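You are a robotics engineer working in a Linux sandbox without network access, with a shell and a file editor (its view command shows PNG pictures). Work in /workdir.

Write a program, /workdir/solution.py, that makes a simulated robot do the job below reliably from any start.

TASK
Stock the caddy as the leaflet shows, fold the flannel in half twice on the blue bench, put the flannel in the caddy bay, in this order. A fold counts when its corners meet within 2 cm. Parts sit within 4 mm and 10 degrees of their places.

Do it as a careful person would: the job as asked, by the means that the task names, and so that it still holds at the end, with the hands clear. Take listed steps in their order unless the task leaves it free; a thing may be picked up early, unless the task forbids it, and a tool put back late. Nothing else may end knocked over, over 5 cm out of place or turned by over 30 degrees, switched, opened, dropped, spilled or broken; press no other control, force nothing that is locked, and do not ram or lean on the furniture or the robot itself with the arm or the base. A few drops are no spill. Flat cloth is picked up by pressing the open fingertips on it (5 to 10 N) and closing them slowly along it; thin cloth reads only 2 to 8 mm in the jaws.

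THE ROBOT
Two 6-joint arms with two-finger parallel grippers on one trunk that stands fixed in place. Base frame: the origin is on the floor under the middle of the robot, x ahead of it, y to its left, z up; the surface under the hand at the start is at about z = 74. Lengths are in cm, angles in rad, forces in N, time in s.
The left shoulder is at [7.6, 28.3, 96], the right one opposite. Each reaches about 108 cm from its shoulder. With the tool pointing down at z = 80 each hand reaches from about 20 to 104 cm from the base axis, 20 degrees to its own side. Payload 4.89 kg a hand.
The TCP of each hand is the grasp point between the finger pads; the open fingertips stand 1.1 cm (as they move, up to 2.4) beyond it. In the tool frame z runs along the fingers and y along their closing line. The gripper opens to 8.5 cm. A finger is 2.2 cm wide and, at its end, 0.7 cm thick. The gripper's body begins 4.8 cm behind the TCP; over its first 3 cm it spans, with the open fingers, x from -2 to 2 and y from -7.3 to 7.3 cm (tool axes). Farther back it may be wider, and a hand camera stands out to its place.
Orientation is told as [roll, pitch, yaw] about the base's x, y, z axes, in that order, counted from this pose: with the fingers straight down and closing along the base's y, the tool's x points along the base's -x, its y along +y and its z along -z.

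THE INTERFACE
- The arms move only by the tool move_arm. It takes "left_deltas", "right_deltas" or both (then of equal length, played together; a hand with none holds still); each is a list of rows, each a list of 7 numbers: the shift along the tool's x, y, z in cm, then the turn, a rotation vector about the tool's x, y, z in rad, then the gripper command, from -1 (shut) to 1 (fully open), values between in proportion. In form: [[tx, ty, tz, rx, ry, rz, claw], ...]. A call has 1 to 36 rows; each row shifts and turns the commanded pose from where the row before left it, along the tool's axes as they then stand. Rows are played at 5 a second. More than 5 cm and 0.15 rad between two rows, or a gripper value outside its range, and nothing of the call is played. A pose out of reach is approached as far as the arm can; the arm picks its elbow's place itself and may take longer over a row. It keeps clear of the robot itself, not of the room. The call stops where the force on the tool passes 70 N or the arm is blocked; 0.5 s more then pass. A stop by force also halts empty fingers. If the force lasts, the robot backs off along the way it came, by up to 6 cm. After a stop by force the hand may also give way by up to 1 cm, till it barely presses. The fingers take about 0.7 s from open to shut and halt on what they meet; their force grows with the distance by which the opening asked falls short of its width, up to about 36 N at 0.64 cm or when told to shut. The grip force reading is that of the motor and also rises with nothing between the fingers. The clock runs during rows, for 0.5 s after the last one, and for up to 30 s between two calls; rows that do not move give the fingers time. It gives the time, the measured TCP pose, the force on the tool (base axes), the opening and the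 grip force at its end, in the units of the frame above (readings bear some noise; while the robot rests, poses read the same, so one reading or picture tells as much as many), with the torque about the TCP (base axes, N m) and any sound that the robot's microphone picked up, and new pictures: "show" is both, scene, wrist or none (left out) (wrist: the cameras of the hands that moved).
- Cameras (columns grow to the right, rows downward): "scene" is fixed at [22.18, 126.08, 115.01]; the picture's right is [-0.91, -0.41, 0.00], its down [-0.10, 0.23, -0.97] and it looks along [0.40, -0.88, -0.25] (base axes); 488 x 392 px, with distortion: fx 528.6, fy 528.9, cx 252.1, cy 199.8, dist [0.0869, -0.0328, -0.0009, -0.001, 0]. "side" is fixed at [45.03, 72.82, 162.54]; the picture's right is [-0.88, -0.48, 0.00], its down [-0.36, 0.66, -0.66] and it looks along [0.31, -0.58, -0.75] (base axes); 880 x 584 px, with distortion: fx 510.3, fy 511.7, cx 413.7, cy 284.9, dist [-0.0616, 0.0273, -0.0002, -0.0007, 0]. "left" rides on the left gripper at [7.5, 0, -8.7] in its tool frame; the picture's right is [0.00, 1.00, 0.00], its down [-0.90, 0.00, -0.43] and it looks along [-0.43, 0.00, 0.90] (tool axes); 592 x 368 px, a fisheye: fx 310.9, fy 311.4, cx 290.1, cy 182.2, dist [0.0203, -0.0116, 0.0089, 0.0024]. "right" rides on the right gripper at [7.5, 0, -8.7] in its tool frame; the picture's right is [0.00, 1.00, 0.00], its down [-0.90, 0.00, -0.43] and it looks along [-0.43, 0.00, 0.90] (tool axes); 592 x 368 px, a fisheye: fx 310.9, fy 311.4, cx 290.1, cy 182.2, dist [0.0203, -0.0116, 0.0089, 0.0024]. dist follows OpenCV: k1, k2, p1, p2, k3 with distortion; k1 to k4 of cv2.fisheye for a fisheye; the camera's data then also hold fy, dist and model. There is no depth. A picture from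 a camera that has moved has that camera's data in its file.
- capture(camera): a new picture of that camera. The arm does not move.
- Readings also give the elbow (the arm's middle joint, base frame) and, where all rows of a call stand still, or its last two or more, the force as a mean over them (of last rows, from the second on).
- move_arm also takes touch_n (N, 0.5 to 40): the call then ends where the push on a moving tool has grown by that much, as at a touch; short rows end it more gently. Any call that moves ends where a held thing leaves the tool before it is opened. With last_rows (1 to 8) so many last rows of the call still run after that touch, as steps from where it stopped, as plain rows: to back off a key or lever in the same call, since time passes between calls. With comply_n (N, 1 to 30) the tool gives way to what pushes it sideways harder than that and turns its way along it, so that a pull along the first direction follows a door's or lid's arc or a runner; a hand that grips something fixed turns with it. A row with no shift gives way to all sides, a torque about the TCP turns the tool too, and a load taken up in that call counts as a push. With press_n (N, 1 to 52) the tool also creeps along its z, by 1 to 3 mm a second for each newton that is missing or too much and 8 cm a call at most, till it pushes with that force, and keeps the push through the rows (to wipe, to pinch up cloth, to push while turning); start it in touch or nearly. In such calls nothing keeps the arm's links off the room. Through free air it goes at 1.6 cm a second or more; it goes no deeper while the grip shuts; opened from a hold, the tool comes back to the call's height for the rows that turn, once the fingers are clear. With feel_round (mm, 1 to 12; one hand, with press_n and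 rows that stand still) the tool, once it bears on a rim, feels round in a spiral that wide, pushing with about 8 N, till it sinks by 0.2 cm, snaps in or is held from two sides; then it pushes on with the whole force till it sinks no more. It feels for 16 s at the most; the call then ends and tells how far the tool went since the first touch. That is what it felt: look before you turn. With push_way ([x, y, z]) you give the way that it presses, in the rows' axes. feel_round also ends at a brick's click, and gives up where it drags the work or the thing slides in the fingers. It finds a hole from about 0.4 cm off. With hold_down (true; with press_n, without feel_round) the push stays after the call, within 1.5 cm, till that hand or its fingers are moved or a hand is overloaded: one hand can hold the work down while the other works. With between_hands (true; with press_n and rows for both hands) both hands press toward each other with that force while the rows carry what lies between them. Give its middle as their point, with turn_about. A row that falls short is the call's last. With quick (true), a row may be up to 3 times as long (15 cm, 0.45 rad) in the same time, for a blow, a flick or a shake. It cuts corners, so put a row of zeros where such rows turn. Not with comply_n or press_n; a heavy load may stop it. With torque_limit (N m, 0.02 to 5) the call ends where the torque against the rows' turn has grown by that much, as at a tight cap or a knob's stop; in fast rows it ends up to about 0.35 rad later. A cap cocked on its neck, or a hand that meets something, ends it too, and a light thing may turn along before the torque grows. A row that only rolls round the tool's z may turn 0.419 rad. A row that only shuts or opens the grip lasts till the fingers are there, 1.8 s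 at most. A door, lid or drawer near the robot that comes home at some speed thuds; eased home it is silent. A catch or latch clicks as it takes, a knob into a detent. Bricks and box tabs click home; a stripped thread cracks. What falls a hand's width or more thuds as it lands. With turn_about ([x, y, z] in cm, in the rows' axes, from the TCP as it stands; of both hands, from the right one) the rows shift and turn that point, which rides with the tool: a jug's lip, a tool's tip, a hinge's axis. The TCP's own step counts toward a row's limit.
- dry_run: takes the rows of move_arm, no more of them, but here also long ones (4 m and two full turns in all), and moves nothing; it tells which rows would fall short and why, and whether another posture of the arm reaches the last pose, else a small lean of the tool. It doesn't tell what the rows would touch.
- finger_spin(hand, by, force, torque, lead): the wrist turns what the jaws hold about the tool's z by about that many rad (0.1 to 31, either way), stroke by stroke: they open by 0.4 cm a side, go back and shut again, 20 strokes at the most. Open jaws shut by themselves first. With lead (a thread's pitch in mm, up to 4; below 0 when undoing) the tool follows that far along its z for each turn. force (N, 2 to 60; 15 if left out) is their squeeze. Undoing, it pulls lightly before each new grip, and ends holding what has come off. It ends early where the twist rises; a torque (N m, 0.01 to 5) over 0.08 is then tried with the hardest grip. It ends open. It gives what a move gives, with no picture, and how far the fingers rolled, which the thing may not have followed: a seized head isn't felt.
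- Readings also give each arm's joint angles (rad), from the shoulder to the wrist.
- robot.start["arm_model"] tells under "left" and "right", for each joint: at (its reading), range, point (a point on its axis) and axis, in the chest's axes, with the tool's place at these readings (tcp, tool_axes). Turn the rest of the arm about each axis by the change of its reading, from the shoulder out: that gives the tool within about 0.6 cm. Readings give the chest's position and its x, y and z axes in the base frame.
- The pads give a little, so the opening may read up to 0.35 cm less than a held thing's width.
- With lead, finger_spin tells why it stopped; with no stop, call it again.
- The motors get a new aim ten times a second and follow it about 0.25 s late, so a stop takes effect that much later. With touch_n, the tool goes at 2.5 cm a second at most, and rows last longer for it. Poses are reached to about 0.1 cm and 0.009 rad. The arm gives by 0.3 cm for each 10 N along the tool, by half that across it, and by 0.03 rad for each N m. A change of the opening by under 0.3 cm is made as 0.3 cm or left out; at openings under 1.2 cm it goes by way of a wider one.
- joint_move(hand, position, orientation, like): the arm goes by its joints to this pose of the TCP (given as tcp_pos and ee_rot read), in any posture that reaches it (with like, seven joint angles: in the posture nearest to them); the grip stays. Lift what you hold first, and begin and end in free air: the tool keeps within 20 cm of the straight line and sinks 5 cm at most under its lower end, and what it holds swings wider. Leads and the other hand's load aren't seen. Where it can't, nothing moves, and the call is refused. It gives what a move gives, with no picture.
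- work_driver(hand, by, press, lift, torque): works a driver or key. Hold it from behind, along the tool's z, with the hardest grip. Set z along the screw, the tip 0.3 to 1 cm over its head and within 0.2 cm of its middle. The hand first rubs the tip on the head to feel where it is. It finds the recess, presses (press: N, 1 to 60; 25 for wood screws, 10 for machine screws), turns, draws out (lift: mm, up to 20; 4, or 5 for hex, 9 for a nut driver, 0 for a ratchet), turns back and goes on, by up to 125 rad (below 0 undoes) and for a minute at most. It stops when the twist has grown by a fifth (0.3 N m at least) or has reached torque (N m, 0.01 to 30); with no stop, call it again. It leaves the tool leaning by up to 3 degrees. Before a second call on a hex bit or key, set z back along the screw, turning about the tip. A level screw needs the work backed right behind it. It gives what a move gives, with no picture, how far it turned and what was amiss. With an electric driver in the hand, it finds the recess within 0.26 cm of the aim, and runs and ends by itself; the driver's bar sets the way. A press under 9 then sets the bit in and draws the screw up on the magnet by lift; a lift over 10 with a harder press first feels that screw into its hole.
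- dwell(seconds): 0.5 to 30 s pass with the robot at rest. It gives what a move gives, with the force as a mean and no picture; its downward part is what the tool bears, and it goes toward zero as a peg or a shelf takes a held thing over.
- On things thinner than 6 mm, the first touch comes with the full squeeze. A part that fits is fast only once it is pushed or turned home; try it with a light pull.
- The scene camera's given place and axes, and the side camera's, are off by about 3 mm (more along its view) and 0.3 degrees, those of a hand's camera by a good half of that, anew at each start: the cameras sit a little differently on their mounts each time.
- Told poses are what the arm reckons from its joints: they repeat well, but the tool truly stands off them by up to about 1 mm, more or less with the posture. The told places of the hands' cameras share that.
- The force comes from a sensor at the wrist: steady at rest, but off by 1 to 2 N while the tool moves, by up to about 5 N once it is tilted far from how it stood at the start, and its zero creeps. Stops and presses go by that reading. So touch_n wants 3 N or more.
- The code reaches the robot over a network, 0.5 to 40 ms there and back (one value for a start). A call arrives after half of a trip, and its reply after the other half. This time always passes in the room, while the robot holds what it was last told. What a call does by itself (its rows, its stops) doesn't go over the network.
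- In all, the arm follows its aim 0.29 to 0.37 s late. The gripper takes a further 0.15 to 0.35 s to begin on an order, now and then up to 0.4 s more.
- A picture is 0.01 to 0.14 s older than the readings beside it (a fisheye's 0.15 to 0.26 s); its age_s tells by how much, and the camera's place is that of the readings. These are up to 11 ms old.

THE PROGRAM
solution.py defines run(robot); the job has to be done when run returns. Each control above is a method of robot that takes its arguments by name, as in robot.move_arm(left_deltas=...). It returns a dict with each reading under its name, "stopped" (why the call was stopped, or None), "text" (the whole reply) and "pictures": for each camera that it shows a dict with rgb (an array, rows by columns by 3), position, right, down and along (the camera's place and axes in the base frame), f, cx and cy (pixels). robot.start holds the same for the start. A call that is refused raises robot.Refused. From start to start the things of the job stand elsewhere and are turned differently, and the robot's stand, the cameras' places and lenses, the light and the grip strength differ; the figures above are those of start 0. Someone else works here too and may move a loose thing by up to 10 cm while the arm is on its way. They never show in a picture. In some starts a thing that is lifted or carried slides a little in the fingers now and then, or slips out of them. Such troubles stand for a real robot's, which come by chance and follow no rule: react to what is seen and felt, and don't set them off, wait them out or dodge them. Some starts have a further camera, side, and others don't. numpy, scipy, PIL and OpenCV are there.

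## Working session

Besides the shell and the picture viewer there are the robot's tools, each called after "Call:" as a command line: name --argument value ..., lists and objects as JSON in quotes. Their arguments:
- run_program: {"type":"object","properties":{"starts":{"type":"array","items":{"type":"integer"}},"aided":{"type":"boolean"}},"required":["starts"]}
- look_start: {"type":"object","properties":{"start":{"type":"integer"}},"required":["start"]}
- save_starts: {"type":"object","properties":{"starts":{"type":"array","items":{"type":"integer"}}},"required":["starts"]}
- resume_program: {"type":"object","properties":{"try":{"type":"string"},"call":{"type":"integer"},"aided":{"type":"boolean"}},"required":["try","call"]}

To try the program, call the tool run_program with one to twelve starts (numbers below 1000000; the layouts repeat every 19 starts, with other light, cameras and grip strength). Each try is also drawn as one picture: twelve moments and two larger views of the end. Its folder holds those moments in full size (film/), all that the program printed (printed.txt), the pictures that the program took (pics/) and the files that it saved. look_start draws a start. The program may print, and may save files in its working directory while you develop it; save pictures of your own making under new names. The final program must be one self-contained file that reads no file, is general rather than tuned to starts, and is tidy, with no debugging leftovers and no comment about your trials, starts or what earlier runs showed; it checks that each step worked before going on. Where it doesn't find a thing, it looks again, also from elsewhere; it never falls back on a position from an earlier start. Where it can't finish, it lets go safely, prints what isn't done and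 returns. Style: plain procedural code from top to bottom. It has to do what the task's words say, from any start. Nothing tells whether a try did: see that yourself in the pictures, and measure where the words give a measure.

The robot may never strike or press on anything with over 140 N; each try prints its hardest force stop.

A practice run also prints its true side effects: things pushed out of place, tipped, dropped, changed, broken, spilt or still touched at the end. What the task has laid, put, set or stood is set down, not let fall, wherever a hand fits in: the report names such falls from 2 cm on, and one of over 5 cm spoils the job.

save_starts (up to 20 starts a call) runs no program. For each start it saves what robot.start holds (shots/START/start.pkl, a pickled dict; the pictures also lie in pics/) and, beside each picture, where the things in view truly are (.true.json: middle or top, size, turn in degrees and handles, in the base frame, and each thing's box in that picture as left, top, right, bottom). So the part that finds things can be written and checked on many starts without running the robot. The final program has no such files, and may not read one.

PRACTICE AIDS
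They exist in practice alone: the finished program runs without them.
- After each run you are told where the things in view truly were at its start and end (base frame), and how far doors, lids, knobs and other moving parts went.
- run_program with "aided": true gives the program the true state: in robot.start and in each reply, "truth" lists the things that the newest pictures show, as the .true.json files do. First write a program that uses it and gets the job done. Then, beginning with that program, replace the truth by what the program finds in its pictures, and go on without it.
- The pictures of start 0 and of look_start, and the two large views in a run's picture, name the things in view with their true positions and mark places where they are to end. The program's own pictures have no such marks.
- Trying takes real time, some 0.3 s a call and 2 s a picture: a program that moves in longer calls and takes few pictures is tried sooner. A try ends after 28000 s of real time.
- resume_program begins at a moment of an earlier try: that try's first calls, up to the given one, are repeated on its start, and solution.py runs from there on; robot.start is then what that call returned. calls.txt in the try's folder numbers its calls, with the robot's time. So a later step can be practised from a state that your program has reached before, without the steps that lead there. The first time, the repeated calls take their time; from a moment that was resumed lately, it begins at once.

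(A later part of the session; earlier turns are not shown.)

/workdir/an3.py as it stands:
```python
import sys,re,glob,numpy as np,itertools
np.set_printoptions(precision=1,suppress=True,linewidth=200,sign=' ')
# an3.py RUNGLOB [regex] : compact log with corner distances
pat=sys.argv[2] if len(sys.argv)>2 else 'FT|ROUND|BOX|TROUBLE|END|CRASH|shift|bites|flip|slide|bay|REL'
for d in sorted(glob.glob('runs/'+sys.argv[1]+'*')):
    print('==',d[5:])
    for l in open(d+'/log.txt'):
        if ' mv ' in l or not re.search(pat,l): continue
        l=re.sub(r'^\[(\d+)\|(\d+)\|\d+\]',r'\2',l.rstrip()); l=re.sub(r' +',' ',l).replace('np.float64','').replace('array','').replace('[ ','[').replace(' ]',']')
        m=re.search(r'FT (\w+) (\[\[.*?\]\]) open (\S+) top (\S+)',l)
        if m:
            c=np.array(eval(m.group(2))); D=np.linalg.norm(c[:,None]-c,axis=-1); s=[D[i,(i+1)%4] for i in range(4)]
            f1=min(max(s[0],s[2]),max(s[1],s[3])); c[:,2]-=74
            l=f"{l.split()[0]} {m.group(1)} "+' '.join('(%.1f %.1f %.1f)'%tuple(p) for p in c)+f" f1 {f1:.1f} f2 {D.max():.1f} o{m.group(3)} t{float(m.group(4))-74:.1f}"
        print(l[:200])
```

```bash
cd /workdir && python3 an3.py 056 "FT (overview|END|ironed|pinned)|TROUBLE|GAVEUP|PLAN|IRON|NOSWEEP|HEM|SPREAD|ROUND" | cut -c1-170
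```

```text
== 056_start128
24 TROUBLE the fingers met something beside the jar
256 overview (97.0 23.4 2.9) (90.8 15.5 0.1) (91.3 6.1 3.2) (82.4 25.6 0.1) f1 15.0 f2 21.7 o0.25 t5.8
256 ROUND 0 folds 0 share 0.23 stale 0
256 SPREAD None
282 overview (64.2 -1.8 0.1) (86.4 -18.1 0.1) (74.3 4.2 0.4) (89.4 20.2 1.3) f1 27.5 f2 38.4 o0.6 t3.3
282 ROUND 1 folds 0 share 0.62 stale 0
282 SPREAD ((26.0), np.True_, ([4., 4.]))
301 overview (94.3 -15.4 2.2) (67.6 -16.0 1.6) (64.4 16.1 0.3) (94.1 16.4 0.1) f1 29.7 f2 43.5 o0.97 t2.2
301 ROUND 2 folds 0 share 0.98 stale 0
305 IRON right [65.68 -17.29] 1.3 0.14
306 pinned (94.3 -15.4 2.2) (67.6 -16.1 1.6) (64.4 16.1 0.3) (94.1 16.4 0.1) f1 29.7 f2 43.5 o0.97 t2.2
311 ironed (94.3 -15.4 2.2) (66.7 -17.0 1.5) (64.4 16.1 0.3) (94.1 16.4 0.1) f1 29.7 f2 43.5 o0.97 t2.2
314 overview (94.3 -15.4 2.2) (66.7 -17.0 1.5) (64.4 16.1 0.3) (94.1 16.4 0.1) f1 29.7 f2 43.5 o0.97 t2.2
314 ROUND 3 folds 0 share 0.98 stale 0
318 PLAN 5.22 [-0.59 0.8 0.2 0.07] [1. 0.04 0.04 -1.] -0.02 0.3
318 PLAN -1.23 [0.07 0.2 0.8 -0.59] [1. 0.04 -0.04 1.] 4.09 0.0
329 overview (86.5 -16.4 1.6) (57.9 -16.3 1.0) (57.5 16.7 -0.7) (87.0 16.3 0.1) f1 29.5 f2 44.1 o0.99 t1.6
329 ROUND 4 folds 0 share 1.0 stale 0
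355 overview (86.8 -16.6 0.8) (86.1 -16.6 0.5) (86.0 16.8 0.3) (86.9 16.5 0.1) f1 1.0 f2 33.4 o0.51 t1.4
355 ROUND 5 folds 1 share 0.5 stale 0
355 HEM [0.22 0.27]
359 IRON left [86.55 16.63] 0.3 0.3
360 pinned (86.8 -16.6 0.8) (86.1 -16.6 0.5) (86.1 16.9 0.3) (87.0 16.5 0.1) f1 1.0 f2 33.5 o0.51 t1.4
365 ironed (86.8 -16.6 0.8) (86.1 -16.6 0.5) (86.1 16.9 0.3) (87.0 16.5 0.1) f1 1.0 f2 33.5 o0.51 t1.5
369 IRON right [86.53 -16.62] -0.0 0.22
370 pinned (86.9 -16.6 0.7) (86.1 -16.7 0.5) (86.1 16.9 0.3) (87.0 16.5 0.1) f1 1.0 f2 33.6 o0.51 t1.4
375 ironed (86.9 -16.6 0.6) (86.2 -16.8 0.4) (86.1 16.9 0.3) (87.0 16.5 0.1) f1 1.0 f2 33.7 o0.52 t1.5
378 overview (86.9 -16.6 0.6) (86.2 -16.8 0.4) (86.1 16.9 0.3) (87.0 16.5 0.1) f1 1.0 f2 33.7 o0.52 t1.5
378 ROUND 6 folds 1 share 0.5 stale 0
389 overview (63.5 -7.9 0.7) (63.2 -7.1 0.4) (96.7 -6.8 0.3) (96.3 -7.8 0.1) f1 1.1 f2 33.5 o0.49 t1.5
389 ROUND 7 folds 1 share 0.5 stale 0
400 overview (57.9 -8.0 -0.9) (57.9 -7.0 -1.1) (90.6 -6.7 0.3) (90.3 -7.6 0.1) f1 1.0 f2 32.7 o0.51 t1.4
400 ROUND 8 folds 1 share 0.51 stale 0
426 overview (90.1 -7.4 0.3) (90.9 -6.5 1.1) (90.1 -6.6 0.3) (89.7 -7.6 0.1) f1 1.1 f2 1.9 o0.27 t2.4
426 ROUND 9 folds 2 share 0.26 stale 0
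430 IRON right [90.74 -7.36] 0.6 0.49
431 pinned (90.2 -7.4 0.6) (90.8 -6.4 1.2) (90.1 -6.6 0.3) (89.8 -7.6 0.1) f1 1.2 f2 1.9 o0.27 t2.4
436 ironed (90.3 -7.5 0.5) (91.0 -6.6 1.1) (90.2 -6.7 0.3) (89.8 -7.6 0.1) f1 1.1 f2 1.9 o0.27 t2.5
439 overview (90.3 -7.5 0.5) (91.0 -6.6 1.1) (90.2 -6.7 0.3) (89.8 -7.6 0.1) f1 1.1 f2 1.9 o0.27 t2.5
439 ROUND 10 folds 2 share 0.26 stale 0
450 overview (62.4 -0.6 0.4) (62.5 -1.7 1.0) (63.0 -1.2 0.3) (62.6 -0.3 0.1) f1 1.0 f2 1.7 o0.27 t2.5
450 ROUND 11 folds 2 share 0.26 stale 0
461 overview (56.8 -0.5 0.2) (56.9 -1.5 0.9) (57.5 -1.0 -0.1) (57.3 -0.2 -0.9) f1 1.2 f2 2.3 o0.26 t2.4
461 ROUND 12 folds 2 share 0.26 stale 0
506 END (78.8 -29.9 1.0) (78.2 -30.7 1.6) (78.6 -30.5 0.8) (79.0 -29.7 0.6) f1 0.9 f2 1.6 o0.26 t2.9
== 056_start131
27 TROUBLE the grip on the jar failed
96 TROUBLE the brush slipped out of the fingers
336 overview (95.5 37.2 1.6) (92.8 27.5 0.1) (96.1 17.4 1.4) (80.2 33.2 0.1) f1 15.9 f2 22.5 o0.26 t5.8
336 ROUND 0 folds 0 share 0.25 stale 0
336 SPREAD None
376 overview (81.1 22.9 0.1) (68.6 -1.8 0.1) (79.7 -16.9 0.1) (62.3 6.6 1.0) f1 24.9 f2 39.8 o0.55 t2.1
376 ROUND 1 folds 0 share 0.56 stale 0
376 SPREAD ((21.1), np.True_, ([4., 4.]))
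395 overview (55.8 15.0 0.1) (56.1 -14.5 0.1) (89.1 -14.1 0.7) (89.2 14.2 0.1) f1 29.5 f2 44.2 o0.98 t1.0
395 ROUND 2 folds 0 share 1.0 stale 0
399 PLAN 5.97 [0.19 0.22 0.52 0.42] [1. 0.01 0.01 -1.] -0.92 0.3
399 PLAN -0.62 [0.42 0.52 0.22 0.19] [1. 0.01 -0.01 1.] 0.67 0.0
410 overview (53.3 15.1 -1.5) (54.5 -13.6 -1.5) (85.8 -14.0 0.7) (85.7 14.9 0.1) f1 28.9 f2 43.7 o0.96 t0.8
410 ROUND 3 folds 0 share 1.0 stale 0
436 overview (84.7 15.4 1.4) (84.4 -12.6 2.4) (85.5 -13.9 0.7) (85.3 15.0 0.1) f1 2.4 f2 29.3 o0.51 t2.4
436 ROUND 4 folds 1 share 0.51 stale 0
436 HEM [0.24 0.16]
440 IRON left [85.31 15.61] 0.4 0.23
441 pinned (84.7 15.4 1.5) (84.4 -12.6 2.4) (85.5 -13.9 0.7) (85.3 15.0 0.1) f1 2.4 f2 29.3 o0.5 t2.4
446 ironed (84.9 15.5 1.2) (84.4 -12.6 2.4) (85.5 -13.9 0.7) (85.3 15.0 0.1) f1 2.4 f2 29.4 o0.51 t2.4
450 IRON right [85.63 -13.97] 0.0 0.22
451 pinned (84.9 15.5 1.2) (84.4 -12.7 2.4) (85.6 -13.9 0.7) (85.3 15.0 0.1) f1 2.4 f2 29.4 o0.5 t2.4
456 ironed (90.2 1.1 0.1) (91.7 -22.5 5.0) (87.0 -14.9 0.1) (84.9 -4.2 8.8) f1 11.5 f2 24.1 o0.32 t8.8
462 overview (90.2 1.1 0.1) (91.7 -22.6 5.0) (87.0 -14.9 0.1) (83.5 -6.7 5.2) f1 11.5 f2 24.2 o0.32 t5.3
462 ROUND 5 folds 1 share 0.3 stale 0
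462 SPREAD None
505 overview (78.2 20.6 0.1) (80.6 23.0 1.7) (71.7 -0.4 0.5) (76.4 -12.3 1.2) f1 12.8 f2 35.6 o0.36 t3.4
505 ROUND 6 folds 0 share 0.37 stale 0
505 SPREAD None
531 overview (69.2 8.1 1.3) (84.8 19.7 0.4) (60.2 1.9 0.9) (81.4 -12.8 0.1) f1 25.8 f2 32.7 o0.56 t3.5
531 ROUND 7 folds 0 share 0.58 stale 0
531 SPREAD ((20.7), False, ([4.]))
550 overview (60.5 14.3 1.0) (87.1 17.5 1.9) (93.0 -13.8 1.9) (65.1 -16.5 1.8) f1 28.0 f2 43.0 o0.95 t2.0
550 ROUND 8 folds 0 share 0.98 stale 0
554 IRON left [89.19 18.57] 1.2 0.12
555 pinned (60.5 14.3 1.0) (87.0 17.4 1.9) (93.0 -13.8 1.9) (65.1 -16.5 1.8) f1 28.0 f2 43.0 o0.95 t1.9
560 ironed (76.7 16.2 0.9) (88.0 22.2 12.2) (95.8 2.4 0.6) (71.5 -13.0 2.0) f1 28.8 f2 40.2 o0.52 t14.3
563 overview (79.1 13.4 0.6) (86.3 -3.8 1.2) (95.6 2.7 0.1) (71.5 -13.1 1.8) f1 27.6 f2 28.9 o0.39 t5.8
563 ROUND 9 folds 0 share 0.38 stale 0
563 SPREAD ((20.2), False, ([4.]))
582 overview (88.0 -10.6 0.1) (71.7 10.2 0.1) (57.4 11.6 3.0) (55.2 -14.2 0.1) f1 26.4 f2 37.9 o0.66 t3.4
582 ROUND 10 folds 0 share 0.65 stale 1
582 SPREAD ((23.0), False, ([4.]))
601 overview (90.2 -15.1 0.9) (61.6 -11.8 1.8) (64.8 20.3 0.4) (91.1 16.1 2.9) f1 28.8 f2 43.6 o0.94 t2.9
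601 ROUND 11 folds 0 share 0.97 stale 0
605 IRON right [61.2 -12.45] 0.8 0.15
606 pinned (90.2 -15.1 0.9) (61.7 -11.7 1.9) (64.8 20.3 0.4) (91.1 16.1 2.9) f1 28.7 f2 43.6 o0.94 t2.9
611 ironed (72.6 -14.9 0.8) (60.7 -16.6 11.9) (58.6 7.2 0.3) (82.3 11.4 3.5) f1 24.3 f2 36.3 o0.55 t12.3
614 overview (70.9 -13.8 0.7) (66.1 5.1 1.5) (58.6 7.2 0.3) (82.4 11.5 3.5) f1 24.4 f2 27.9 o0.46 t4.7
614 ROUND 12 folds 0 share 0.46 stale 0
614 SPREAD ((19.3), np.True_, ([3.6, 4.]))
636 overview (59.7 6.0 0.1) (78.4 -13.5 0.1) (92.1 -11.3 0.1) (91.6 13.6 0.1) f1 27.0 f2 36.7 o0.7 t3.5
636 ROUND 13 folds 0 share 0.72 stale 1
636 SPREAD ((19.3), False, ([4.]))
655 overview (90.9 -15.3 1.2) (62.9 -9.5 1.9) (69.5 20.3 0.5) (86.1 13.5 0.9) f1 28.6 f2 41.5 o0.86 t2.9
655 ROUND 14 folds 0 share 0.89 stale 0
655 SPREAD ((23.6), np.True_, ([4., 4.]))
674 overview (59.0 -13.8 0.1) (88.0 -15.8 0.1) (91.6 16.5 0.4) (62.2 18.1 0.1) f1 29.4 f2 44.5 o0.97 t1.6
674 ROUND 15 folds 0 share 0.99 stale 0
678 PLAN 5.12 [0.49 0.19 -0.11 0.49] [0.99 -0.1 -0.1 -0.99] 0.02 0.3
678 PLAN 5.17 [0.49 -0.11 0.19 0.49] [0.99 -0.1 0.1 0.99] -0.04 0.3
678 SPREAD ((21.0), np.True_, ([4., 4.]))
700 overview (86.8 15.2 0.5) (89.9 -12.9 1.8) (58.2 -17.6 0.6) (57.9 5.8 3.0) f1 28.3 f2 43.5 o0.97 t3.0
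700 ROUND 16 folds 0 share 0.99 stale 0
704 PLAN 7.12 [0.55 0.47 1.46 0.6] [0.99 0.13 0.13 -0.99] -0.16 0.3
704 PLAN 5.12 [0.6 1.46 0.47 0.55] [0.99 0.13 -0.13 0.99] 2.19 0.21
715 overview (85.3 13.3 0.5) (84.5 -15.0 1.8) (52.5 -15.2 -0.6) (53.2 12.4 2.8) f1 28.3 f2 43.5 o0.96 t2.8
715 ROUND 17 folds 0 share 0.99 stale 0
741 overview (85.2 13.4 0.5) (85.5 -15.2 1.0) (86.0 -14.7 1.0) (84.9 11.4 0.2) f1 2.0 f2 28.6 o0.5 t1.8
741 ROUND 18 folds 1 share 0.51 stale 0
741 HEM [0.22 0.16]
745 IRON left [85.54 13.61] 0.6 0.23
746 pinned (85.3 13.4 0.5) (85.5 -15.2 1.0) (86.0 -14.7 1.0) (84.9 11.3 0.2) f1 2.2 f2 28.6 o0.5 t1.6
751 ironed (84.5 13.2 4.2) (84.6 -14.2 1.7) (89.4 -1.0 0.4) (75.7 0.3 0.8) f1 16.0 f2 27.5 o0.43 t4.2
755 IRON right [86.36 -15.45] 0.5 0.15
756 pinned (84.8 12.9 3.8) (84.5 -14.2 1.7) (89.5 -1.0 0.3) (76.4 0.3 0.9) f1 15.4 f2 27.2 o0.41 t4.0
761 ironed (89.0 9.0 3.6) (85.9 -17.0 1.6) (90.3 -5.0 0.2) (79.0 -0.7 1.4) f1 14.1 f2 26.3 o0.41 t3.9
764 overview (89.0 9.0 3.6) (85.9 -17.0 1.6) (90.3 -5.0 0.2) (79.0 -0.7 1.4) f1 14.1 f2 26.3 o0.41 t3.9
764 ROUND 19 folds 1 share 0.4 stale 0
764 SPREAD None
804 overview (64.4 -5.0 0.1) (82.0 -15.3 1.7) (65.2 12.6 0.7) (81.3 22.8 0.3) f1 20.5 f2 38.1 o0.52 t2.6
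804 ROUND 20 folds 0 share 0.54 stale 0
804 SPREAD ((15.1), False, ([4.]))
823 overview (91.3 16.2 0.1) (91.4 -2.8 0.3) (60.3 4.2 1.0) (58.7 14.5 2.2) f1 19.0 f2 37.0 o0.7 t2.2
823 ROUND 21 folds 0 share 0.72 stale 0
823 SPREAD ((25.0), np.True_, ([4., 4.]))
843 overview (89.3 17.0 0.5) (61.5 10.4 0.1) (69.4 -21.4 0.7) (93.3 -14.3 0.1) f1 28.6 f2 43.3 o0.93 t2.5
843 ROUND 22 folds 0 share 0.95 stale 0
847 IRON left [61.09 10.83] 0.8 0.14
848 pinned (89.3 17.0 0.5) (61.5 10.4 0.1) (69.4 -21.4 0.7) (93.3 -14.3 0.1) f1 28.6 f2 43.3 o0.93 t2.5
853 ironed (89.3 17.0 0.5) (61.1 10.6 0.3) (69.4 -21.4 0.7) (93.3 -14.3 0.1) f1 28.9 f2 43.3 o0.93 t2.5
856 overview (89.3 17.0 0.5) (61.1 10.6 0.3) (69.4 -21.4 0.7) (93.3 -14.3 0.1) f1 28.9 f2 43.3 o0.93 t2.5
856 ROUND 23 folds 0 share 0.95 stale 0
860 PLAN -1.23 [-0.1 0.38 0.4 0.27] [0.97 0.23 0.23 -0.97] 1.23 0.0
860 PLAN -1.5 [0.27 0.4 0.38 -0.1] [0.97 0.23 -0.23 0.97] 1.58 0.0
871 overview (81.2 15.6 0.5) (52.7 15.5 -1.3) (53.2 -17.6 -1.0) (81.5 -16.2 0.1) f1 28.6 f2 43.5 o0.92 t1.5
871 ROUND 24 folds 0 share 0.98 stale 0
897 overview (81.3 15.4 0.4) (80.2 15.4 1.3) (79.5 -17.1 2.0) (81.7 -16.0 0.1) f1 3.1 f2 32.6 o0.48 t2.2
897 ROUND 25 folds 1 share 0.49 stale 0
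897 HEM [0.23 0.18]
901 IRON left [81.29 15.8] 0.4 0.25
902 pinned (81.3 15.4 0.6) (80.0 15.4 1.3) (79.5 -17.1 2.0) (81.7 -16.0 0.1) f1 3.1 f2 32.6 o0.48 t2.2
907 ironed (81.5 15.6 0.3) (80.3 15.6 1.1) (79.5 -17.1 2.0) (81.7 -16.0 0.1) f1 3.1 f2 32.8 o0.49 t2.2
911 IRON right [80.71 -17.49] 0.2 0.24
912 pinned (81.5 15.6 0.3) (80.3 15.6 1.1) (80.0 -17.1 1.1) (81.9 -15.8 0.1) f1 2.5 f2 32.7 o0.49 t1.7
917 ironed (81.5 15.6 0.3) (80.6 15.2 1.2) (80.1 -17.7 1.4) (82.0 -15.7 0.1) f1 3.0 f2 33.3 o0.49 t1.9
920 overview (81.5 15.6 0.3) (80.6 15.2 1.2) (80.1 -17.7 1.4) (82.0 -15.7 0.1) f1 3.0 f2 33.3 o0.49 t1.9
920 ROUND 26 folds 1 share 0.49 stale 0
931 overview (91.6 -8.3 0.3) (91.0 -7.5 1.2) (58.4 -7.2 1.3) (60.1 -9.1 0.1) f1 2.8 f2 33.2 o0.5 t1.9
931 ROUND 27 folds 1 share 0.49 stale 0
942 overview (85.6 -8.1 0.3) (85.0 -7.2 1.2) (52.2 -7.5 0.1) (54.2 -9.3 -0.1) f1 2.7 f2 33.4 o0.5 t1.6
942 ROUND 28 folds 1 share 0.5 stale 0
968 overview (85.3 -7.9 0.1) (84.9 -7.2 1.0) (85.4 -7.7 1.4) (83.0 -9.1 2.9) f1 3.2 f2 3.8 o0.26 t2.9
968 ROUND 29 folds 2 share 0.25 stale 0
972 IRON right [85.68 -8.32] 0.4 0.48
973 pinned (85.4 -7.9 0.1) (85.0 -7.4 0.5) (85.6 -7.7 0.9) (83.2 -9.0 2.8) f1 3.3 f2 3.7 o0.26 t2.8
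978 ironed (85.4 -8.0 0.1) (84.9 -7.3 0.9) (85.5 -7.8 1.1) (83.1 -9.4 2.7) f1 3.3 f2 3.7 o0.26 t2.7
981 overview (85.4 -8.0 0.1) (84.9 -7.3 0.9) (85.5 -7.8 1.1) (83.1 -9.4 2.7) f1 3.3 f2 3.7 o0.26 t2.7
981 ROUND 30 folds 2 share 0.25 stale 0
992 overview (57.8 -2.8 0.1) (58.6 -2.8 0.9) (57.8 -2.8 1.1) (58.1 0.5 2.3) f1 3.5 f2 4.0 o0.27 t2.4
992 ROUND 31 folds 2 share 0.26 stale 0
1003 overview (51.7 -1.8 -0.5) (52.4 -2.0 0.6) (51.6 -1.9 0.8) (52.1 1.4 2.1) f1 3.6 f2 4.1 o0.27 t2.3
1003 ROUND 32 folds 2 share 0.27 stale 0
1052 END (72.8 -26.1 0.7) (73.7 -26.9 1.7) (73.5 -26.4 1.9) (76.4 -25.0 3.0) f1 3.4 f2 4.4 o0.26 t3.1
== 056_start135
248 overview (93.5 23.2 1.6) (88.7 13.6 0.1) (84.8 4.0 5.2) (77.6 22.0 0.1) f1 16.0 f2 21.4 o0.28 t6.2
248 ROUND 0 folds 0 share 0.27 stale 0
248 SPREAD None
302 overview (63.3 -1.4 0.1) (81.5 -20.7 0.1) (69.1 1.8 0.3) (85.7 12.0 0.1) f1 26.1 f2 33.0 o0.51 t2.8
302 ROUND 1 folds 0 share 0.53 stale 0
302 SPREAD ((22.2), np.True_, ([4., 4.]))
321 overview (88.7 14.4 0.7) (87.0 -12.5 1.0) (54.5 -14.0 0.1) (56.7 14.5 1.7) f1 28.6 f2 44.5 o0.99 t1.7
321 ROUND 2 folds 0 share 1.01 stale 0
325 IRON right [88.08 -14.] 1.0 0.14
326 pinned (88.7 14.4 0.7) (87.0 -12.4 1.0) (54.6 -14.0 0.1) (56.7 14.5 1.8) f1 28.6 f2 44.4 o0.99 t1.8
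331 ironed (88.7 14.4 0.7) (87.9 -13.5 1.2) (54.5 -14.0 0.1) (56.7 14.5 1.7) f1 28.6 f2 44.5 o0.99 t1.7
334 overview (88.7 14.4 0.7) (87.9 -13.5 1.2) (54.5 -14.0 0.1) (56.7 14.5 1.7) f1 28.6 f2 44.5 o0.99 t1.7
334 ROUND 3 folds 0 share 1.01 stale 0
338 PLAN 5.53 [0.13 -0.15 1.42 -0.02] [1. -0.01 -0.01 -1.] 0.95 0.17
338 PLAN 4.64 [-0.02 1.42 -0.15 0.13] [1. -0.01 0.01 1.] 1.5 0.17
338 SPREAD ((26.5), False, ([4.]))
357 overview (60.1 -15.4 0.1) (89.4 -14.9 0.1) (89.7 18.0 0.9) (60.8 16.7 0.1) f1 29.3 f2 44.6 o0.97 t1.6
357 ROUND 4 folds 0 share 1.02 stale 0
361 IRON left [60.45 18.03] 1.2 0.14
362 pinned (60.1 -15.4 0.1) (89.4 -14.9 0.1) (89.7 18.0 0.9) (60.8 16.7 0.1) f1 29.3 f2 44.6 o0.97 t1.6
367 ironed (59.2 -14.0 0.1) (88.6 -13.8 0.1) (87.8 19.3 1.0) (59.6 17.8 0.1) f1 29.4 f2 43.9 o0.94 t1.4
370 overview (59.2 -14.0 0.1) (88.6 -13.8 0.1) (87.8 19.3 1.0) (59.6 17.8 0.1) f1 29.4 f2 43.9 o0.94 t1.4
370 ROUND 5 folds 0 share 0.98 stale 0
374 PLAN -0.62 [0.82 0.11 0.05 0.24] [1. -0. -0. -1.] 1.5 0.0
374 PLAN -0.83 [0.24 0.05 0.11 0.82] [1. -0. 0. 1.] 1.49 0.0
385 overview (52.8 -14.1 -2.3) (80.8 -14.6 0.1) (81.3 18.6 1.0) (53.1 18.0 -1.5) f1 28.3 f2 43.5 o0.94 t1.5
385 ROUND 6 folds 0 share 0.98 stale 0
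411 overview (78.7 -14.5 2.0) (80.2 -15.2 0.1) (81.6 18.3 0.2) (81.1 17.2 2.0) f1 2.5 f2 33.5 o0.5 t2.1
411 ROUND 7 folds 1 share 0.5 stale 0
411 HEM [0.15 0.15]
415 IRON left [81.71 18.02] 0.2 0.24
416 pinned (78.7 -14.5 2.0) (80.2 -15.2 0.1) (81.6 18.3 0.2) (81.1 17.1 2.0) f1 2.5 f2 33.5 o0.5 t2.1
421 ironed (78.7 -14.5 2.0) (80.2 -15.2 0.1) (81.6 18.3 0.4) (81.0 17.3 2.1) f1 2.5 f2 33.5 o0.5 t2.1
425 IRON right [80.68 -15.23] 0.6 0.24
426 pinned (78.5 -14.4 1.7) (80.1 -15.3 0.1) (81.6 18.3 0.4) (81.0 17.3 2.1) f1 2.4 f2 33.6 o0.5 t2.1
431 ironed (80.1 -14.8 1.9) (80.2 -15.4 0.1) (81.6 18.3 0.4) (81.0 17.3 2.1) f1 2.1 f2 33.7 o0.5 t2.1
434 overview (80.1 -14.8 1.9) (80.2 -15.4 0.1) (81.6 18.3 0.4) (81.0 17.3 2.1) f1 2.1 f2 33.7 o0.5 t2.1
434 ROUND 8 folds 1 share 0.5 stale 0
445 overview (58.8 -5.4 1.8) (58.4 -5.7 0.1) (91.9 -5.4 0.2) (90.9 -4.9 2.0) f1 2.1 f2 33.5 o0.49 t2.0
445 ROUND 9 folds 1 share 0.49 stale 0
456 overview (52.2 -5.6 1.0) (53.1 -5.3 -1.8) (85.6 -5.7 0.2) (84.5 -5.2 2.0) f1 3.0 f2 33.4 o0.49 t2.0
456 ROUND 10 folds 1 share 0.5 stale 0
482 overview (84.7 -6.2 0.5) (84.2 -5.7 1.8) (85.2 -5.8 0.1) (85.0 -5.9 0.6) f1 1.5 f2 2.0 o0.27 t1.8
482 ROUND 11 folds 2 share 0.25 stale 0
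486 IRON right [84.92 -5.95] 0.1 0.43
487 pinned (84.7 -6.2 1.0) (84.0 -5.6 2.1) (85.3 -5.8 0.1) (84.9 -5.9 1.1) f1 1.4 f2 2.4 o0.27 t2.1
492 ironed (84.8 -6.2 0.6) (84.2 -5.5 1.5) (85.3 -5.8 0.1) (85.0 -5.9 0.7) f1 1.3 f2 1.8 o0.27 t1.8
495 overview (84.8 -6.2 0.6) (84.2 -5.5 1.5) (85.3 -5.8 0.1) (85.0 -5.9 0.7) f1 1.3 f2 1.8 o0.27 t1.8
495 ROUND 12 folds 2 share 0.25 stale 0
506 overview (57.3 0.8 0.6) (58.0 0.9 1.5) (57.3 0.2 0.1) (57.4 0.4 0.6) f1 1.1 f2 1.7 o0.27 t1.6
506 ROUND 13 folds 2 share 0.26 stale 0
517 overview (51.4 1.1 0.2) (51.9 1.2 1.4) (51.5 0.5 -0.8) (51.4 0.7 0.3) f1 1.3 f2 2.3 o0.27 t1.6
517 ROUND 14 folds 2 share 0.26 stale 0
562 END (73.7 -34.8 1.3) (74.3 -35.2 2.2) (73.1 -34.9 0.6) (73.3 -35.0 1.4) f1 1.2 f2 2.0 o0.26 t2.2
== 056_start136
94 TROUBLE the brush slipped out of the fingers
278 overview (104.7 25.0 1.9) (98.3 17.6 0.1) (93.8 11.4 4.2) (89.0 27.5 0.1) f1 16.0 f2 17.6 o0.26 t6.6
278 ROUND 0 folds 0 share 0.25 stale 0
278 SPREAD None
300 TROUBLE the flannel slipped out of the fingers
307 overview (83.7 -10.5 1.0) (81.7 -9.7 0.1) (74.3 3.4 0.2) (75.5 17.0 0.1) f1 13.7 f2 28.7 o0.36 t3.5
307 ROUND 1 folds 0 share 0.35 stale 0
307 SPREAD ((16.5), False, ([4.]))
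329 overview (60.8 -11.2 0.1) (90.2 -9.2 0.1) (87.3 4.5 1.1) (69.4 15.2 0.1) f1 27.8 f2 32.1 o0.71 t1.8
329 ROUND 2 folds 0 share 0.72 stale 0
329 SPREAD ((21.9), np.True_, ([4., 4.]))
337 TROUBLE the flannel slipped out of the fingers
350 overview (75.8 2.3 0.1) (76.4 -21.4 0.1) (75.5 1.1 0.5) (72.1 18.9 0.1) f1 22.5 f2 40.5 o0.65 t3.3
350 ROUND 3 folds 0 share 0.66 stale 0
350 SPREAD ((15.5), False, ([4.]))
369 overview (91.6 -17.5 0.1) (62.9 -17.1 1.9) (70.9 8.1 0.2) (84.5 4.9 1.3) f1 26.5 f2 32.9 o0.79 t3.2
369 ROUND 4 folds 0 share 0.8 stale 1
369 SPREAD ((21.2), np.True_, ([4., 4.]))
388 overview (95.3 -13.5 0.1) (95.4 14.4 0.1) (62.4 16.4 0.1) (61.9 -12.6 0.1) f1 29.0 f2 44.5 o1.0 t1.5
388 ROUND 5 folds 0 share 1.02 stale 0
392 IRON left [95.82 15.65] 1.1 0.26
393 pinned (95.3 -13.5 0.1) (95.4 14.4 0.1) (62.4 16.4 0.1) (61.9 -12.6 0.1) f1 29.0 f2 44.5 o1.0 t1.5
398 ironed (95.3 -13.5 0.1) (96.1 15.7 0.1) (62.4 16.4 0.1) (61.9 -12.6 0.1) f1 29.2 f2 44.5 o1.0 t0.9
401 overview (95.3 -13.5 0.1) (96.1 15.7 0.1) (62.4 16.4 0.1) (61.9 -12.6 0.1) f1 29.2 f2 44.5 o1.0 t0.9
401 ROUND 6 folds 0 share 1.03 stale 0
405 PLAN 6.17 [0.63 0.42 0.27 0.44] [1. -0.01 -0.01 -1.] -0.83 0.3
405 PLAN 5.69 [0.44 0.27 0.42 0.63] [1. -0.01 0.01 1.] -0.43 0.3
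405 SPREAD ((21.3), np.True_, ([4., 4.]))
424 overview (59.6 -14.3 0.7) (60.2 14.2 2.0) (92.6 14.9 0.1) (92.6 -13.0 1.2) f1 28.5 f2 44.1 o0.99 t2.0
424 ROUND 7 folds 0 share 1.02 stale 0
428 PLAN 6.78 [0.72 -0.48 0.28 0.7] [1. 0.01 0.01 -1.] -0.87 0.3
428 PLAN 0.08 [0.7 0.28 -0.48 0.72] [1. 0.01 -0.01 1.] 0.82 0.0
439 overview (57.8 -14.0 -2.2) (57.1 14.7 -0.9) (90.1 15.0 0.1) (89.7 -13.2 1.2) f1 28.7 f2 43.5 o0.95 t1.2
439 ROUND 8 folds 0 share 0.98 stale 0
465 overview (87.4 -14.5 1.4) (88.8 13.4 0.3) (88.9 14.2 0.1) (87.2 -14.4 1.1) f1 0.8 f2 28.8 o0.5 t1.7
465 ROUND 9 folds 1 share 0.5 stale 0
465 HEM [0.14 0.2]
469 IRON left [89. 14.21] 0.6 0.26
470 pinned (87.4 -14.5 1.4) (88.7 13.3 0.3) (88.9 14.2 0.1) (87.2 -14.4 1.1) f1 0.9 f2 28.8 o0.5 t1.7
475 ironed (87.5 -14.5 1.3) (89.0 14.1 0.3) (89.1 14.4 0.1) (87.3 -14.4 1.0) f1 0.4 f2 29.0 o0.5 t1.6
479 IRON right [87.4 -14.86] 0.2 0.3
480 pinned (87.5 -14.5 1.3) (89.0 14.1 0.3) (89.1 14.4 0.1) (87.2 -14.4 1.1) f1 0.4 f2 29.0 o0.5 t1.5
485 ironed (87.7 -14.6 0.9) (89.0 14.1 0.3) (89.1 14.4 0.1) (87.5 -14.7 0.7) f1 0.4 f2 29.2 o0.5 t1.4
488 overview (87.7 -14.6 0.9) (89.0 14.1 0.3) (89.1 14.4 0.1) (87.5 -14.7 0.7) f1 0.4 f2 29.2 o0.5 t1.4
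488 ROUND 10 folds 1 share 0.5 stale 0
499 overview (64.5 -8.7 0.9) (93.2 -8.1 0.3) (93.5 -8.1 0.1) (64.5 -8.5 0.8) f1 0.4 f2 29.0 o0.5 t1.5
499 ROUND 11 folds 1 share 0.5 stale 0
510 overview (57.5 -8.4 -0.4) (86.1 -8.1 0.3) (86.5 -8.1 0.1) (57.5 -8.2 -0.6) f1 0.4 f2 29.0 o0.51 t1.2
510 ROUND 12 folds 1 share 0.5 stale 0
536 overview (85.9 -8.4 0.9) (85.9 -8.1 0.3) (86.0 -8.2 0.1) (85.4 -8.2 1.1) f1 0.6 f2 1.2 o0.26 t1.6
536 ROUND 13 folds 2 share 0.25 stale 0
540 IRON right [85.97 -8.38] 0.2 0.46
541 pinned (86.0 -8.5 0.8) (86.0 -8.2 0.3) (86.1 -8.2 0.1) (85.5 -8.3 1.0) f1 0.6 f2 1.1 o0.26 t1.5
546 ironed (86.1 -8.6 0.6) (86.2 -8.3 0.3) (86.2 -8.3 0.1) (85.7 -8.7 0.7) f1 0.4 f2 0.9 o0.27 t1.5
549 overview (86.1 -8.6 0.6) (86.2 -8.3 0.3) (86.2 -8.3 0.1) (85.7 -8.7 0.7) f1 0.4 f2 0.9 o0.27 t1.5
549 ROUND 14 folds 2 share 0.25 stale 0
560 overview (61.8 0.7 0.6) (62.0 0.4 0.3) (61.9 0.4 0.1) (62.1 1.1 0.8) f1 0.5 f2 1.0 o0.26 t1.5
560 ROUND 15 folds 2 share 0.25 stale 0
571 overview (56.0 0.5 0.0) (56.6 0.3 -1.0) (56.5 0.3 -1.3) (56.4 1.3 0.3) f1 0.9 f2 1.9 o0.27 t1.5
571 ROUND 16 folds 2 share 0.26 stale 0
616 END (78.3 -30.3 1.3) (78.3 -30.4 0.8) (78.2 -30.4 0.6) (79.1 -29.9 1.5) f1 0.9 f2 1.4 o0.26 t2.5
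```

```bash
cd /workdir && grep -n -E "^\[[0-9]+\|(44[6-9]|45[0-7]|55[0-9]|560|60[2-9]|61[01]|74[2-9]|75[01])\|" runs/056_start131/log.txt | cut -c1-260; ls runs/056_start131/pics | sed -n '1,400p' | grep -E "^(45[0-9]|55[0-9]|560)"; sed -n '/^def withdraw/,/^def /p;/^def come_over/,/^def /p;/^def travel/,/^def /p;/^def move/,/^def /p' src/*.py
```

```text
646:[720|446|697] FT ironed [[84.9, 15.5, 75.2], [84.4, -12.6, 76.4], [85.5, -13.9, 74.7], [85.3, 15.0, 74.1]] open 0.51 top 76.4 sides [ 1.3 28.1  2.4 28.9] [29.4 27.7]
647:[723|447|699]    mv left [75.34 -4.12 79.13] err [-0.05 -0.03 -0.08] 0.005 ypl [-0.77  0.29 -0.28] F [2.0, 0.2, -0.5] M [25.2 16.6  0.3] w 0.0 17.2   
648:[723|447|699]    mv right [ 82.24 -10.67  79.45] err [ 0.06 -0.03  0.05] 0.006 ypl [0.81 0.   0.  ] F [-0.4, -0.4, -0.1] M [ 0.2 -7.1 -1. ] w 0.0 17.6   
649:[725|448|701]    mv left [75.37 -4.04 76.8 ] err [-0.02  0.05  1.19] 0.004 ypl [-0.77  0.29 -0.28] F [1.7, 0.3, 0.5] M [27.4 13.9 -1.9] w 0.0 16.7 stopped in row 8 (left hand): the force on the tool changed by as much as was asked; the commanded pose now l
650:[726|449|703]    mv left [75.51 -4.16 76.79] err [ 0.14 -0.12 -0.01] 0.003 ypl [-0.77  0.29 -0.28] F [-0.4, 1.3, 6.7] M [23.1 13.8 -1.2] w 0.0 16.8  {'press_n': 7.0, 'hold_down': True} 
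651:[729|450|707]    mv right [ 82.12 -10.63  76.62] err [-0.06  0.01  0.82] 0.006 ypl [0.81 0.   0.  ] F [-0.3, 0.0, 1.1] M [ 7.2 -4.1  4. ] w 0.0 17.0 stopped in row 10 (right hand): the force on the tool changed by as much as was asked; the commanded pose n
652:[729|450|707] IRON right [ 85.63 -13.97] 0.0 0.22
653:[729|451|708] FT pinned [[84.9, 15.5, 75.2], [84.4, -12.7, 76.4], [85.6, -13.9, 74.7], [85.3, 15.0, 74.1]] open 0.5 top 76.4 sides [ 1.3 28.2  2.4 28.9] [29.4 27.8]
654:[732|452|713]    mv right [ 85.96 -14.19  76.79] err [-0.25  0.34 -0.08] 0.016 ypl [ 0.8  -0.01  0.01] F [-7.5, 9.1, -0.4] M [-22.7   6.7  12.1] w 0.0 17.0   
655:[732|453|714] FT ironing [[87.6, 12.4, 74.8], [87.3, -14.8, 76.1], [86.3, -14.7, 74.1], [85.4, 14.6, 74.1]] open 0.49 top 76.4 sides [ 3.2 27.2  2.2 29.3] [27.1 29.5]
656:[733|454|716]    mv left [74.96 -3.64 79.94] err [ 0.04 -0.06 -0.59] 0.005 ypl [-0.77  0.3  -0.29] F [8.5, -6.8, 0.6] M [21.3 -3.1 -6.1] w 0.0 16.6   
657:[733|454|716]    mv right [ 86.07 -14.26  80.6 ] err [ 0.08 -0.04 -0.19] 0.001 ypl [ 0.8  -0.01  0.01] F [-6.8, 7.1, -1.0] M [-19.1   3.2  13.1] w 0.0 17.8   
658:[734|455|719]    mv left [76.22 -1.5  87.57] err [ 0.57 -3.19 -1.83] 0.172 ypl [-0.77  0.11 -0.13] F [1.6, 0.3, -0.2] M [15.9 10.2  1.2] w 0.0 16.5 stopped in row 5 (right hand): the force on the tool passed its limit at 86 N (the readings are from after t
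659:[734|455|719]    mv right [ 84.88 -16.36  87.19] err [-1.17  3.87 -2.21] 0.068 ypl [ 0.79 -0.03  0.06] F [0.5, -0.3, 1.0] M [-0.7  4.8  2.3] w 0.0 17.3 stopped in row 5 (right hand): the force on the tool passed its limit at 86 N (the readings are from aft
660:[734|456|720] FT ironed [[90.2, 1.1, 74.1], [91.7, -22.5, 79.0], [87.0, -14.9, 74.1], [84.9, -4.2, 82.8]] open 0.32 top 82.8 sides [11.5 24.1 10.2 13.9] [16.3 19.9]
661:[737|457|723]    mv left [ 71.85  11.45 108.55] err [ 0.04 -0.15  0.15] 0.008 ypl [-0.01 -0.    0.  ] F [0.3, 0.4, -0.5] M [5.  7.  1.1] w 8.48 0.0   
662:[737|457|723]    mv right [ 71.65 -10.2  108.32] err [-0.16  0.2  -0.08] 0.008 ypl [ 0.    0.01 -0.  ] F [0.3, -0.5, -0.3] M [-4.  3.  3.] w 8.51 0.1   
827:[975|550|1130]    look right
828:[975|550|1130] FT overview [[60.5, 14.3, 75.0], [87.1, 17.5, 75.9], [93.0, -13.8, 75.9], [65.1, -16.5, 75.8]] open 0.95 top 76.0 sides [31.2 26.8 31.9 28. ] [43.  40.5]
829:[975|550|1130] KEEP round 550
830:[975|550|1130] ROUND 8 folds 0 share 0.98 stale 0
831:[975|550|1130] BOX 0 [77.14  0.29  0.15 28.96 33.02] ragged 0.49 [0.41 0.08 1.17 0.08] False
832:[979|551|1133]    mv right [80.79  7.12 79.3 ] err [ 0.07 -0.01  0.09] 0.003 ypl [0.93 0.24 0.32] F [-2.2, 0.7, 0.5] M [29.5 -1.2  4.8] w 0.0 18.1   
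833:[979|551|1133]    mv left [86.27 14.81 79.38] err [-0.06  0.1  -0.02] 0.006 ypl [-0.63 -0.   -0.  ] F [1.4, 0.5, -0.6] M [20.1 13.8 -0. ] w 0.0 18.9   
834:[982|552|1135]    mv right [80.77  7.17 76.76] err [0.05 0.04 1.15] 0.003 ypl [0.93 0.24 0.32] F [-2.1, 0.9, 1.6] M [31.3  5.4  6.2] w 0.0 17.7 stopped in row 9 (right hand): the force on the tool changed by as much as was asked; the commanded pose now l {
835:[983|553|1137]    mv right [80.8   7.23 76.71] err [ 0.03  0.06 -0.05] 0.008 ypl [0.93 0.24 0.32] F [-3.2, -0.3, 5.6] M [40.1  6.1  3.8] w 0.0 18.2  {'press_n': 7.0, 'hold_down': True} 
836:[985|554|1142]    mv left [86.31 14.72 76.52] err [-0.02  0.01  0.72] 0.006 ypl [-0.63 -0.   -0.  ] F [0.9, 0.5, 0.7] M [15.5 10.9 -1. ] w 0.0 17.8 stopped in row 9 (left hand): the force on the tool changed by as much as was asked; the commanded pose now 
837:[985|554|1142] IRON left [89.19 18.57] 1.2 0.12
838:[985|555|1142] FT pinned [[60.5, 14.3, 75.0], [87.0, 17.4, 75.9], [93.0, -13.8, 75.9], [65.1, -16.5, 75.8]] open 0.95 top 75.9 sides [31.2 26.7 31.8 28. ] [43.  40.4]
839:[988|556|1148]    mv left [89.62 19.17 76.75] err [-0.05 -0.04 -0.02] 0.008 ypl [-0.64  0.   -0.  ] F [-2.1, -3.8, -0.1] M [16.8 12.4  9. ] w 0.0 18.3   
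840:[988|557|1149] FT ironing [[62.8, 16.5, 74.9], [89.9, 20.6, 75.9], [94.9, -10.7, 75.2], [66.5, -14.6, 76.3]] open 0.91 top 76.3 sides [31.4 27.4 31.7 28.7] [42.1 42.3]
841:[989|558|1152]    mv left [89.62 19.17 80.74] err [ 0.01 -0.   -0.01] 0.003 ypl [-0.64  0.01  0.  ] F [-1.5, -3.3, -1.3] M [18.6 14.8  7. ] w 0.0 18.2   
842:[989|558|1152]    mv right [80.22  6.47 80.  ] err [-0.04  0.   -0.46] 0.005 ypl [0.94 0.24 0.32] F [0.8, 3.4, 0.2] M [ 21.6 -11.6   6.1] w 0.0 18.2   
843:[991|559|1156]    mv left [88.19 20.84 88.11] err [-1.44 -4.33 -1.29] 0.104 ypl [-0.69 -0.04 -0.08] F [-7.8, -18.6, -0.8] M [69.9  4.7 28.4] w 0.0 18.5 stopped in row 5 (left hand): the force on the tool passed its limit at 82 N (the readings are from afte
844:[991|559|1156]    mv right [81.22  4.87 88.89] err [ 0.44  3.65 -0.51] 0.157 ypl [0.96 0.08 0.13] F [8.4, 20.2, -1.3] M [  8.  -44.5  -0.8] w 0.0 18.4 stopped in row 5 (left hand): the force on the tool passed its limit at 82 N (the readings are from after
845:[991|560|1157] FT ironed [[76.7, 16.2, 74.9], [88.0, 22.2, 86.2], [95.8, 2.4, 74.6], [71.5, -13.0, 76.0]] open 0.52 top 88.3 sides [29.7 17.1 24.2 28.8] [23.6 40.2]
945:[1087|602|1354]    mv left [72.31 -3.6  79.23] err [ 0.   -0.05  0.02] 0.007 ypl [-2.47 -0.31 -0.25] F [1.3, -1.4, -1.8] M [ 25.6 -12.6   2.2] w 0.0 17.2   
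946:[1087|602|1354]    mv right [64.8  -9.47 79.39] err [-0.15 -0.02 -0.01] 0.004 ypl [-0.89 -0.    0.  ] F [-0.1, -0.5, -0.5] M [-4.1  1.9  3. ] w 0.0 18.8   
947:[1090|603|1357]    mv left [72.31 -3.6  76.73] err [ 0.   -0.05  1.12] 0.005 ypl [-2.47 -0.32 -0.25] F [1.9, -0.7, 0.0] M [ 24.8 -20.9   2.6] w 0.0 16.8 stopped in row 9 (left hand): the force on the tool changed by as much as was asked; the commanded pose
948:[1091|604|1359]    mv left [72.3  -3.62 76.72] err [-0.01 -0.02 -0.01] 0.003 ypl [-2.47 -0.31 -0.25] F [2.9, 0.6, 7.3] M [24.7 -9.5  2.7] w 0.0 17.7  {'press_n': 7.0, 'hold_down': True} 
949:[1094|605|1364]    mv right [64.95 -9.53 76.55] err [ 0.   -0.08  0.75] 0.004 ypl [-0.89 -0.    0.  ] F [-0.4, 0.9, 1.1] M [  8.6 -12.3   2.1] w 0.0 18.9 stopped in row 10 (right hand): the force on the tool changed by as much as was asked; the commanded p
950:[1094|605|1364] IRON right [ 61.2  -12.45] 0.8 0.15
951:[1094|606|1364] FT pinned [[90.2, -15.1, 74.9], [61.7, -11.7, 75.9], [64.8, 20.3, 74.4], [91.1, 16.1, 76.9]] open 0.94 top 76.9 sides [31.3 28.7 32.2 26.8] [43.6 40.5]
952:[1096|607|1370]    mv right [ 60.7  -12.77  76.76] err [ 0.12  0.18 -0.04] 0.013 ypl [-0.9   0.01  0.  ] F [6.2, 5.7, 0.0] M [ -4.8 -11.6   5.9] w 0.0 18.7   
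953:[1096|608|1370] FT ironing [[87.4, -17.0, 74.8], [59.6, -13.8, 76.3], [62.7, 17.6, 74.3], [86.0, 14.3, 76.7]] open 0.91 top 76.7 sides [31.4 28.  31.6 23.7] [42.5 38.6]
954:[1098|609|1373]    mv left [72.7  -3.31 79.88] err [-0.3  -0.24 -0.59] 0.007 ypl [-2.47 -0.32 -0.25] F [-5.9, -6.7, -0.6] M [ 24.  -45.6   6. ] w 0.0 16.8   
955:[1098|609|1373]    mv right [ 60.75 -12.79  80.83] err [ 0.09 -0.01  0.07] 0.004 ypl [-0.89  0.02  0.01] F [7.9, 6.2, -0.3] M [-19.3  -7.9   7. ] w 0.0 18.5   
956:[1099|610|1377]    mv left [70.43 -1.62 87.27] err [-1.52 -3.72 -2.13] 0.181 ypl [-2.5  -0.12 -0.13] F [-6.5, -15.4, -1.5] M [  0.8 -78.1  15.7] w 0.0 17.0 stopped in row 5 (right hand): the force on the tool passed its limit at 84 N (the readings are from
957:[1099|610|1377]    mv right [ 62.01 -15.38  88.05] err [ 1.22  3.4  -1.35] 0.105 ypl [-0.87  0.05  0.09] F [10.1, 15.5, -2.4] M [-37.3  24.6 -15.9] w 0.0 18.1 stopped in row 5 (right hand): the force on the tool passed its limit at 84 N (the readings are f
958:[1099|611|1378] FT ironed [[72.6, -14.9, 74.8], [60.7, -16.6, 85.9], [58.6, 7.2, 74.3], [82.3, 11.4, 77.5]] open 0.55 top 86.3 sides [28.2 16.4 26.6 24.3] [26.2 36.3]
1265:[1382|742|1888]    mv right [75.51  3.21 79.16] err [-0.12 -0.18 -0.05] 0.003 ypl [0.8  0.28 0.28] F [-1.7, 1.5, 1.4] M [34.2 10.4  5.1] w 0.0 18.6   
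1266:[1382|742|1888]    mv left [82.01 10.21 79.38] err [-0.19  0.04 -0.02] 0.004 ypl [-0.77 -0.   -0.  ] F [1.5, -0.2, -1.2] M [15.9 20.8 -1.1] w 0.0 18.2   
1267:[1384|743|1892]    mv right [75.62  3.44 76.79] err [-0.01  0.05  1.18] 0.003 ypl [0.8  0.28 0.28] F [-1.9, 0.9, 2.1] M [29.   8.9  7.3] w 0.0 18.4 stopped in row 8 (right hand): the force on the tool changed by as much as was asked; the commanded pose no
1268:[1385|744|1895]    mv right [75.62  3.44 76.76] err [ 0.    0.   -0.03] 0.001 ypl [0.8  0.28 0.29] F [-2.9, 0.7, 7.1] M [31.  11.8  8.6] w 0.0 18.9  {'press_n': 7.0, 'hold_down': True} 
1269:[1388|745|1902]    mv left [82.15 10.12 76.63] err [-0.05 -0.05  0.83] 0.004 ypl [-0.77 -0.   -0.  ] F [2.1, -0.7, 0.0] M [10.9 25.6 -0.1] w 0.0 18.3 stopped in row 10 (left hand): the force on the tool changed by as much as was asked; the commanded pose 
1270:[1388|745|1902] IRON left [85.54 13.61] 0.6 0.23
1271:[1388|746|1903] FT pinned [[85.3, 13.4, 74.5], [85.5, -15.2, 75.0], [86.0, -14.7, 75.0], [84.9, 11.3, 74.2]] open 0.5 top 75.6 sides [ 2.2 28.6  0.7 26. ] [28.1 26.5]
1272:[1390|747|1910]    mv left [85.88 13.79 76.81] err [-0.22 -0.4  -0.07] 0.006 ypl [-0.77 -0.   -0.01] F [-6.5, -8.8, -0.8] M [ 32.4   8.9 -10.1] w 0.0 18.4   
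1273:[1390|748|1910] FT ironing [[86.5, 14.6, 74.1], [84.9, -14.5, 75.6], [88.6, -11.1, 74.4], [87.4, 13.7, 74.1]] open 0.48 top 76.5 sides [ 1.3 29.2  5.2 24.8] [25.8 28.4]
1274:[1392|749|1914]    mv left [85.66 13.63 80.64] err [-0.22 -0.18 -0.17] 0.009 ypl [-0.77 -0.01 -0.01] F [-10.7, -13.6, -1.9] M [ 59.8  14.2 -19.3] w 0.0 18.6   
1275:[1392|749|1914]    mv right [75.32  3.11 80.13] err [ 0.21  0.23 -0.4 ] 0.007 ypl [0.8  0.29 0.3 ] F [10.5, 14.2, 1.1] M [ 30.1 -40.6  17.3] w 0.0 18.7   
1276:[1393|750|1918]    mv left [84.69 15.17 85.92] err [-0.95 -4.43 -3.48] 0.061 ypl [-0.76 -0.03 -0.05] F [2.8, -0.1, -0.5] M [29.8 29.8  0.9] w 0.0 18.3 stopped in row 5 (left hand): the force on the tool passed its limit at 82 N (the readings are from afte
1277:[1393|750|1918]    mv right [76.31  1.47 86.21] err [ 0.31  3.66 -3.19] 0.218 ypl [0.8  0.13 0.17] F [-0.6, -0.7, 0.9] M [ 8.9 -4.9  4.1] w 0.0 18.6 stopped in row 5 (left hand): the force on the tool passed its limit at 82 N (the readings are from after 
1278:[1393|751|1919] FT ironed [[84.5, 13.2, 78.2], [84.6, -14.2, 75.7], [89.4, -1.0, 74.4], [75.7, 0.3, 74.8]] open 0.43 top 78.2 sides [16.  27.5 14.1 13.8] [15.5 17. ]
451_scene.json
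451_scene.png
455_left.json
455_left.png
456_right.json
456_right.png
458_left.json
458_left.png
459_right.json
459_right.png
550_left.json
550_left.png
551_right.json
551_right.png
554_right.json
554_right.png
560_scene.json
560_scene.png
def travel(ways, step=4.0, rest=0, **options):
    """Takes the hands together through lists of (position, axes, opening); None keeps a value."""
    now = {hand: (*state["pose"][hand], state["asked"][hand]) for hand in ways}
    tracks = {hand: [] for hand in ways}
    for index in range(max(len(way) for way in ways.values())):
        goals, count = {}, 1
        for hand, way in ways.items():
            wish = (*way[min(index, len(way) - 1)], None, None, None)
            goals[hand] = [old if new is None else new for old, new in zip(now[hand], wish)]
            turn = np.r_[yaw_and_lean(goals[hand][1])] - np.r_[yaw_and_lean(now[hand][1])]
            count = max(count, math.ceil(np.linalg.norm(goals[hand][0] - now[hand][0]) / step),
                        math.ceil((abs(turn[0]) + np.linalg.norm(turn[1:])) / 0.14))
        for hand in ways:
            start, end = (np.r_[(pose[0], *yaw_and_lean(pose[1]))] for pose in (now[hand], goals[hand]))
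            for mix in np.linspace(start, end, count + 1)[1:]:
                tracks[hand].append((mix[:3], tool_axes(mix[3], mix[4:]), goals[hand][2]))
        now = goals
    return play({hand: track + track[-1:] * rest for hand, track in tracks.items()}, **options)


def move(hand, position=None, axes=None, width=None, **options):
def move(hand, position=None, axes=None, width=None, **options):
    return travel({hand: [(position, axes, width)]}, **options)


def settle(hand, position, axes):
def come_over(poses, width, height):
    """Brings the open hands, each from its own side, to `height` above these poses."""
    aside = 7.0 * (len(poses) - 1) * np.array([0, 1, 0])
    first = tip_poses({hand: (position + TIP * axes[:, 2] + SIDE[hand] * aside, height + 7.0, *yaw_and_lean(axes))
                       for hand, (position, axes) in poses.items()})
    if not travel({hand: [(*first[hand], width), (position + height * UP, axes)] for hand, (position, axes) in poses.items()}, step=3.5, rest=2):
        raise Trouble("an arm was stopped on its way to the flannel")


def edge_shift(hand, xy, inward):
def withdraw(*hands):
    """Draws the fingers back along their length, then up and apart."""
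    travel({hand: [(place_of(hand) - 3.0 * axes_of(hand)[:, 2] + UP,)] for hand in hands}, step=1.8)
    aside = 6.0 * (len(hands) - 1)
    guide({hand: [(tip_of(hand)[:2] + aside * SIDE[hand] * LEFT, 13.0, yaw_of(hand), 0.0)] for hand in hands}, step=2.5)


def release(*hands):
def moved(spots, shift):
    return {hand: xy + shift for hand, xy in spots.items()}


def apart(spots):
```

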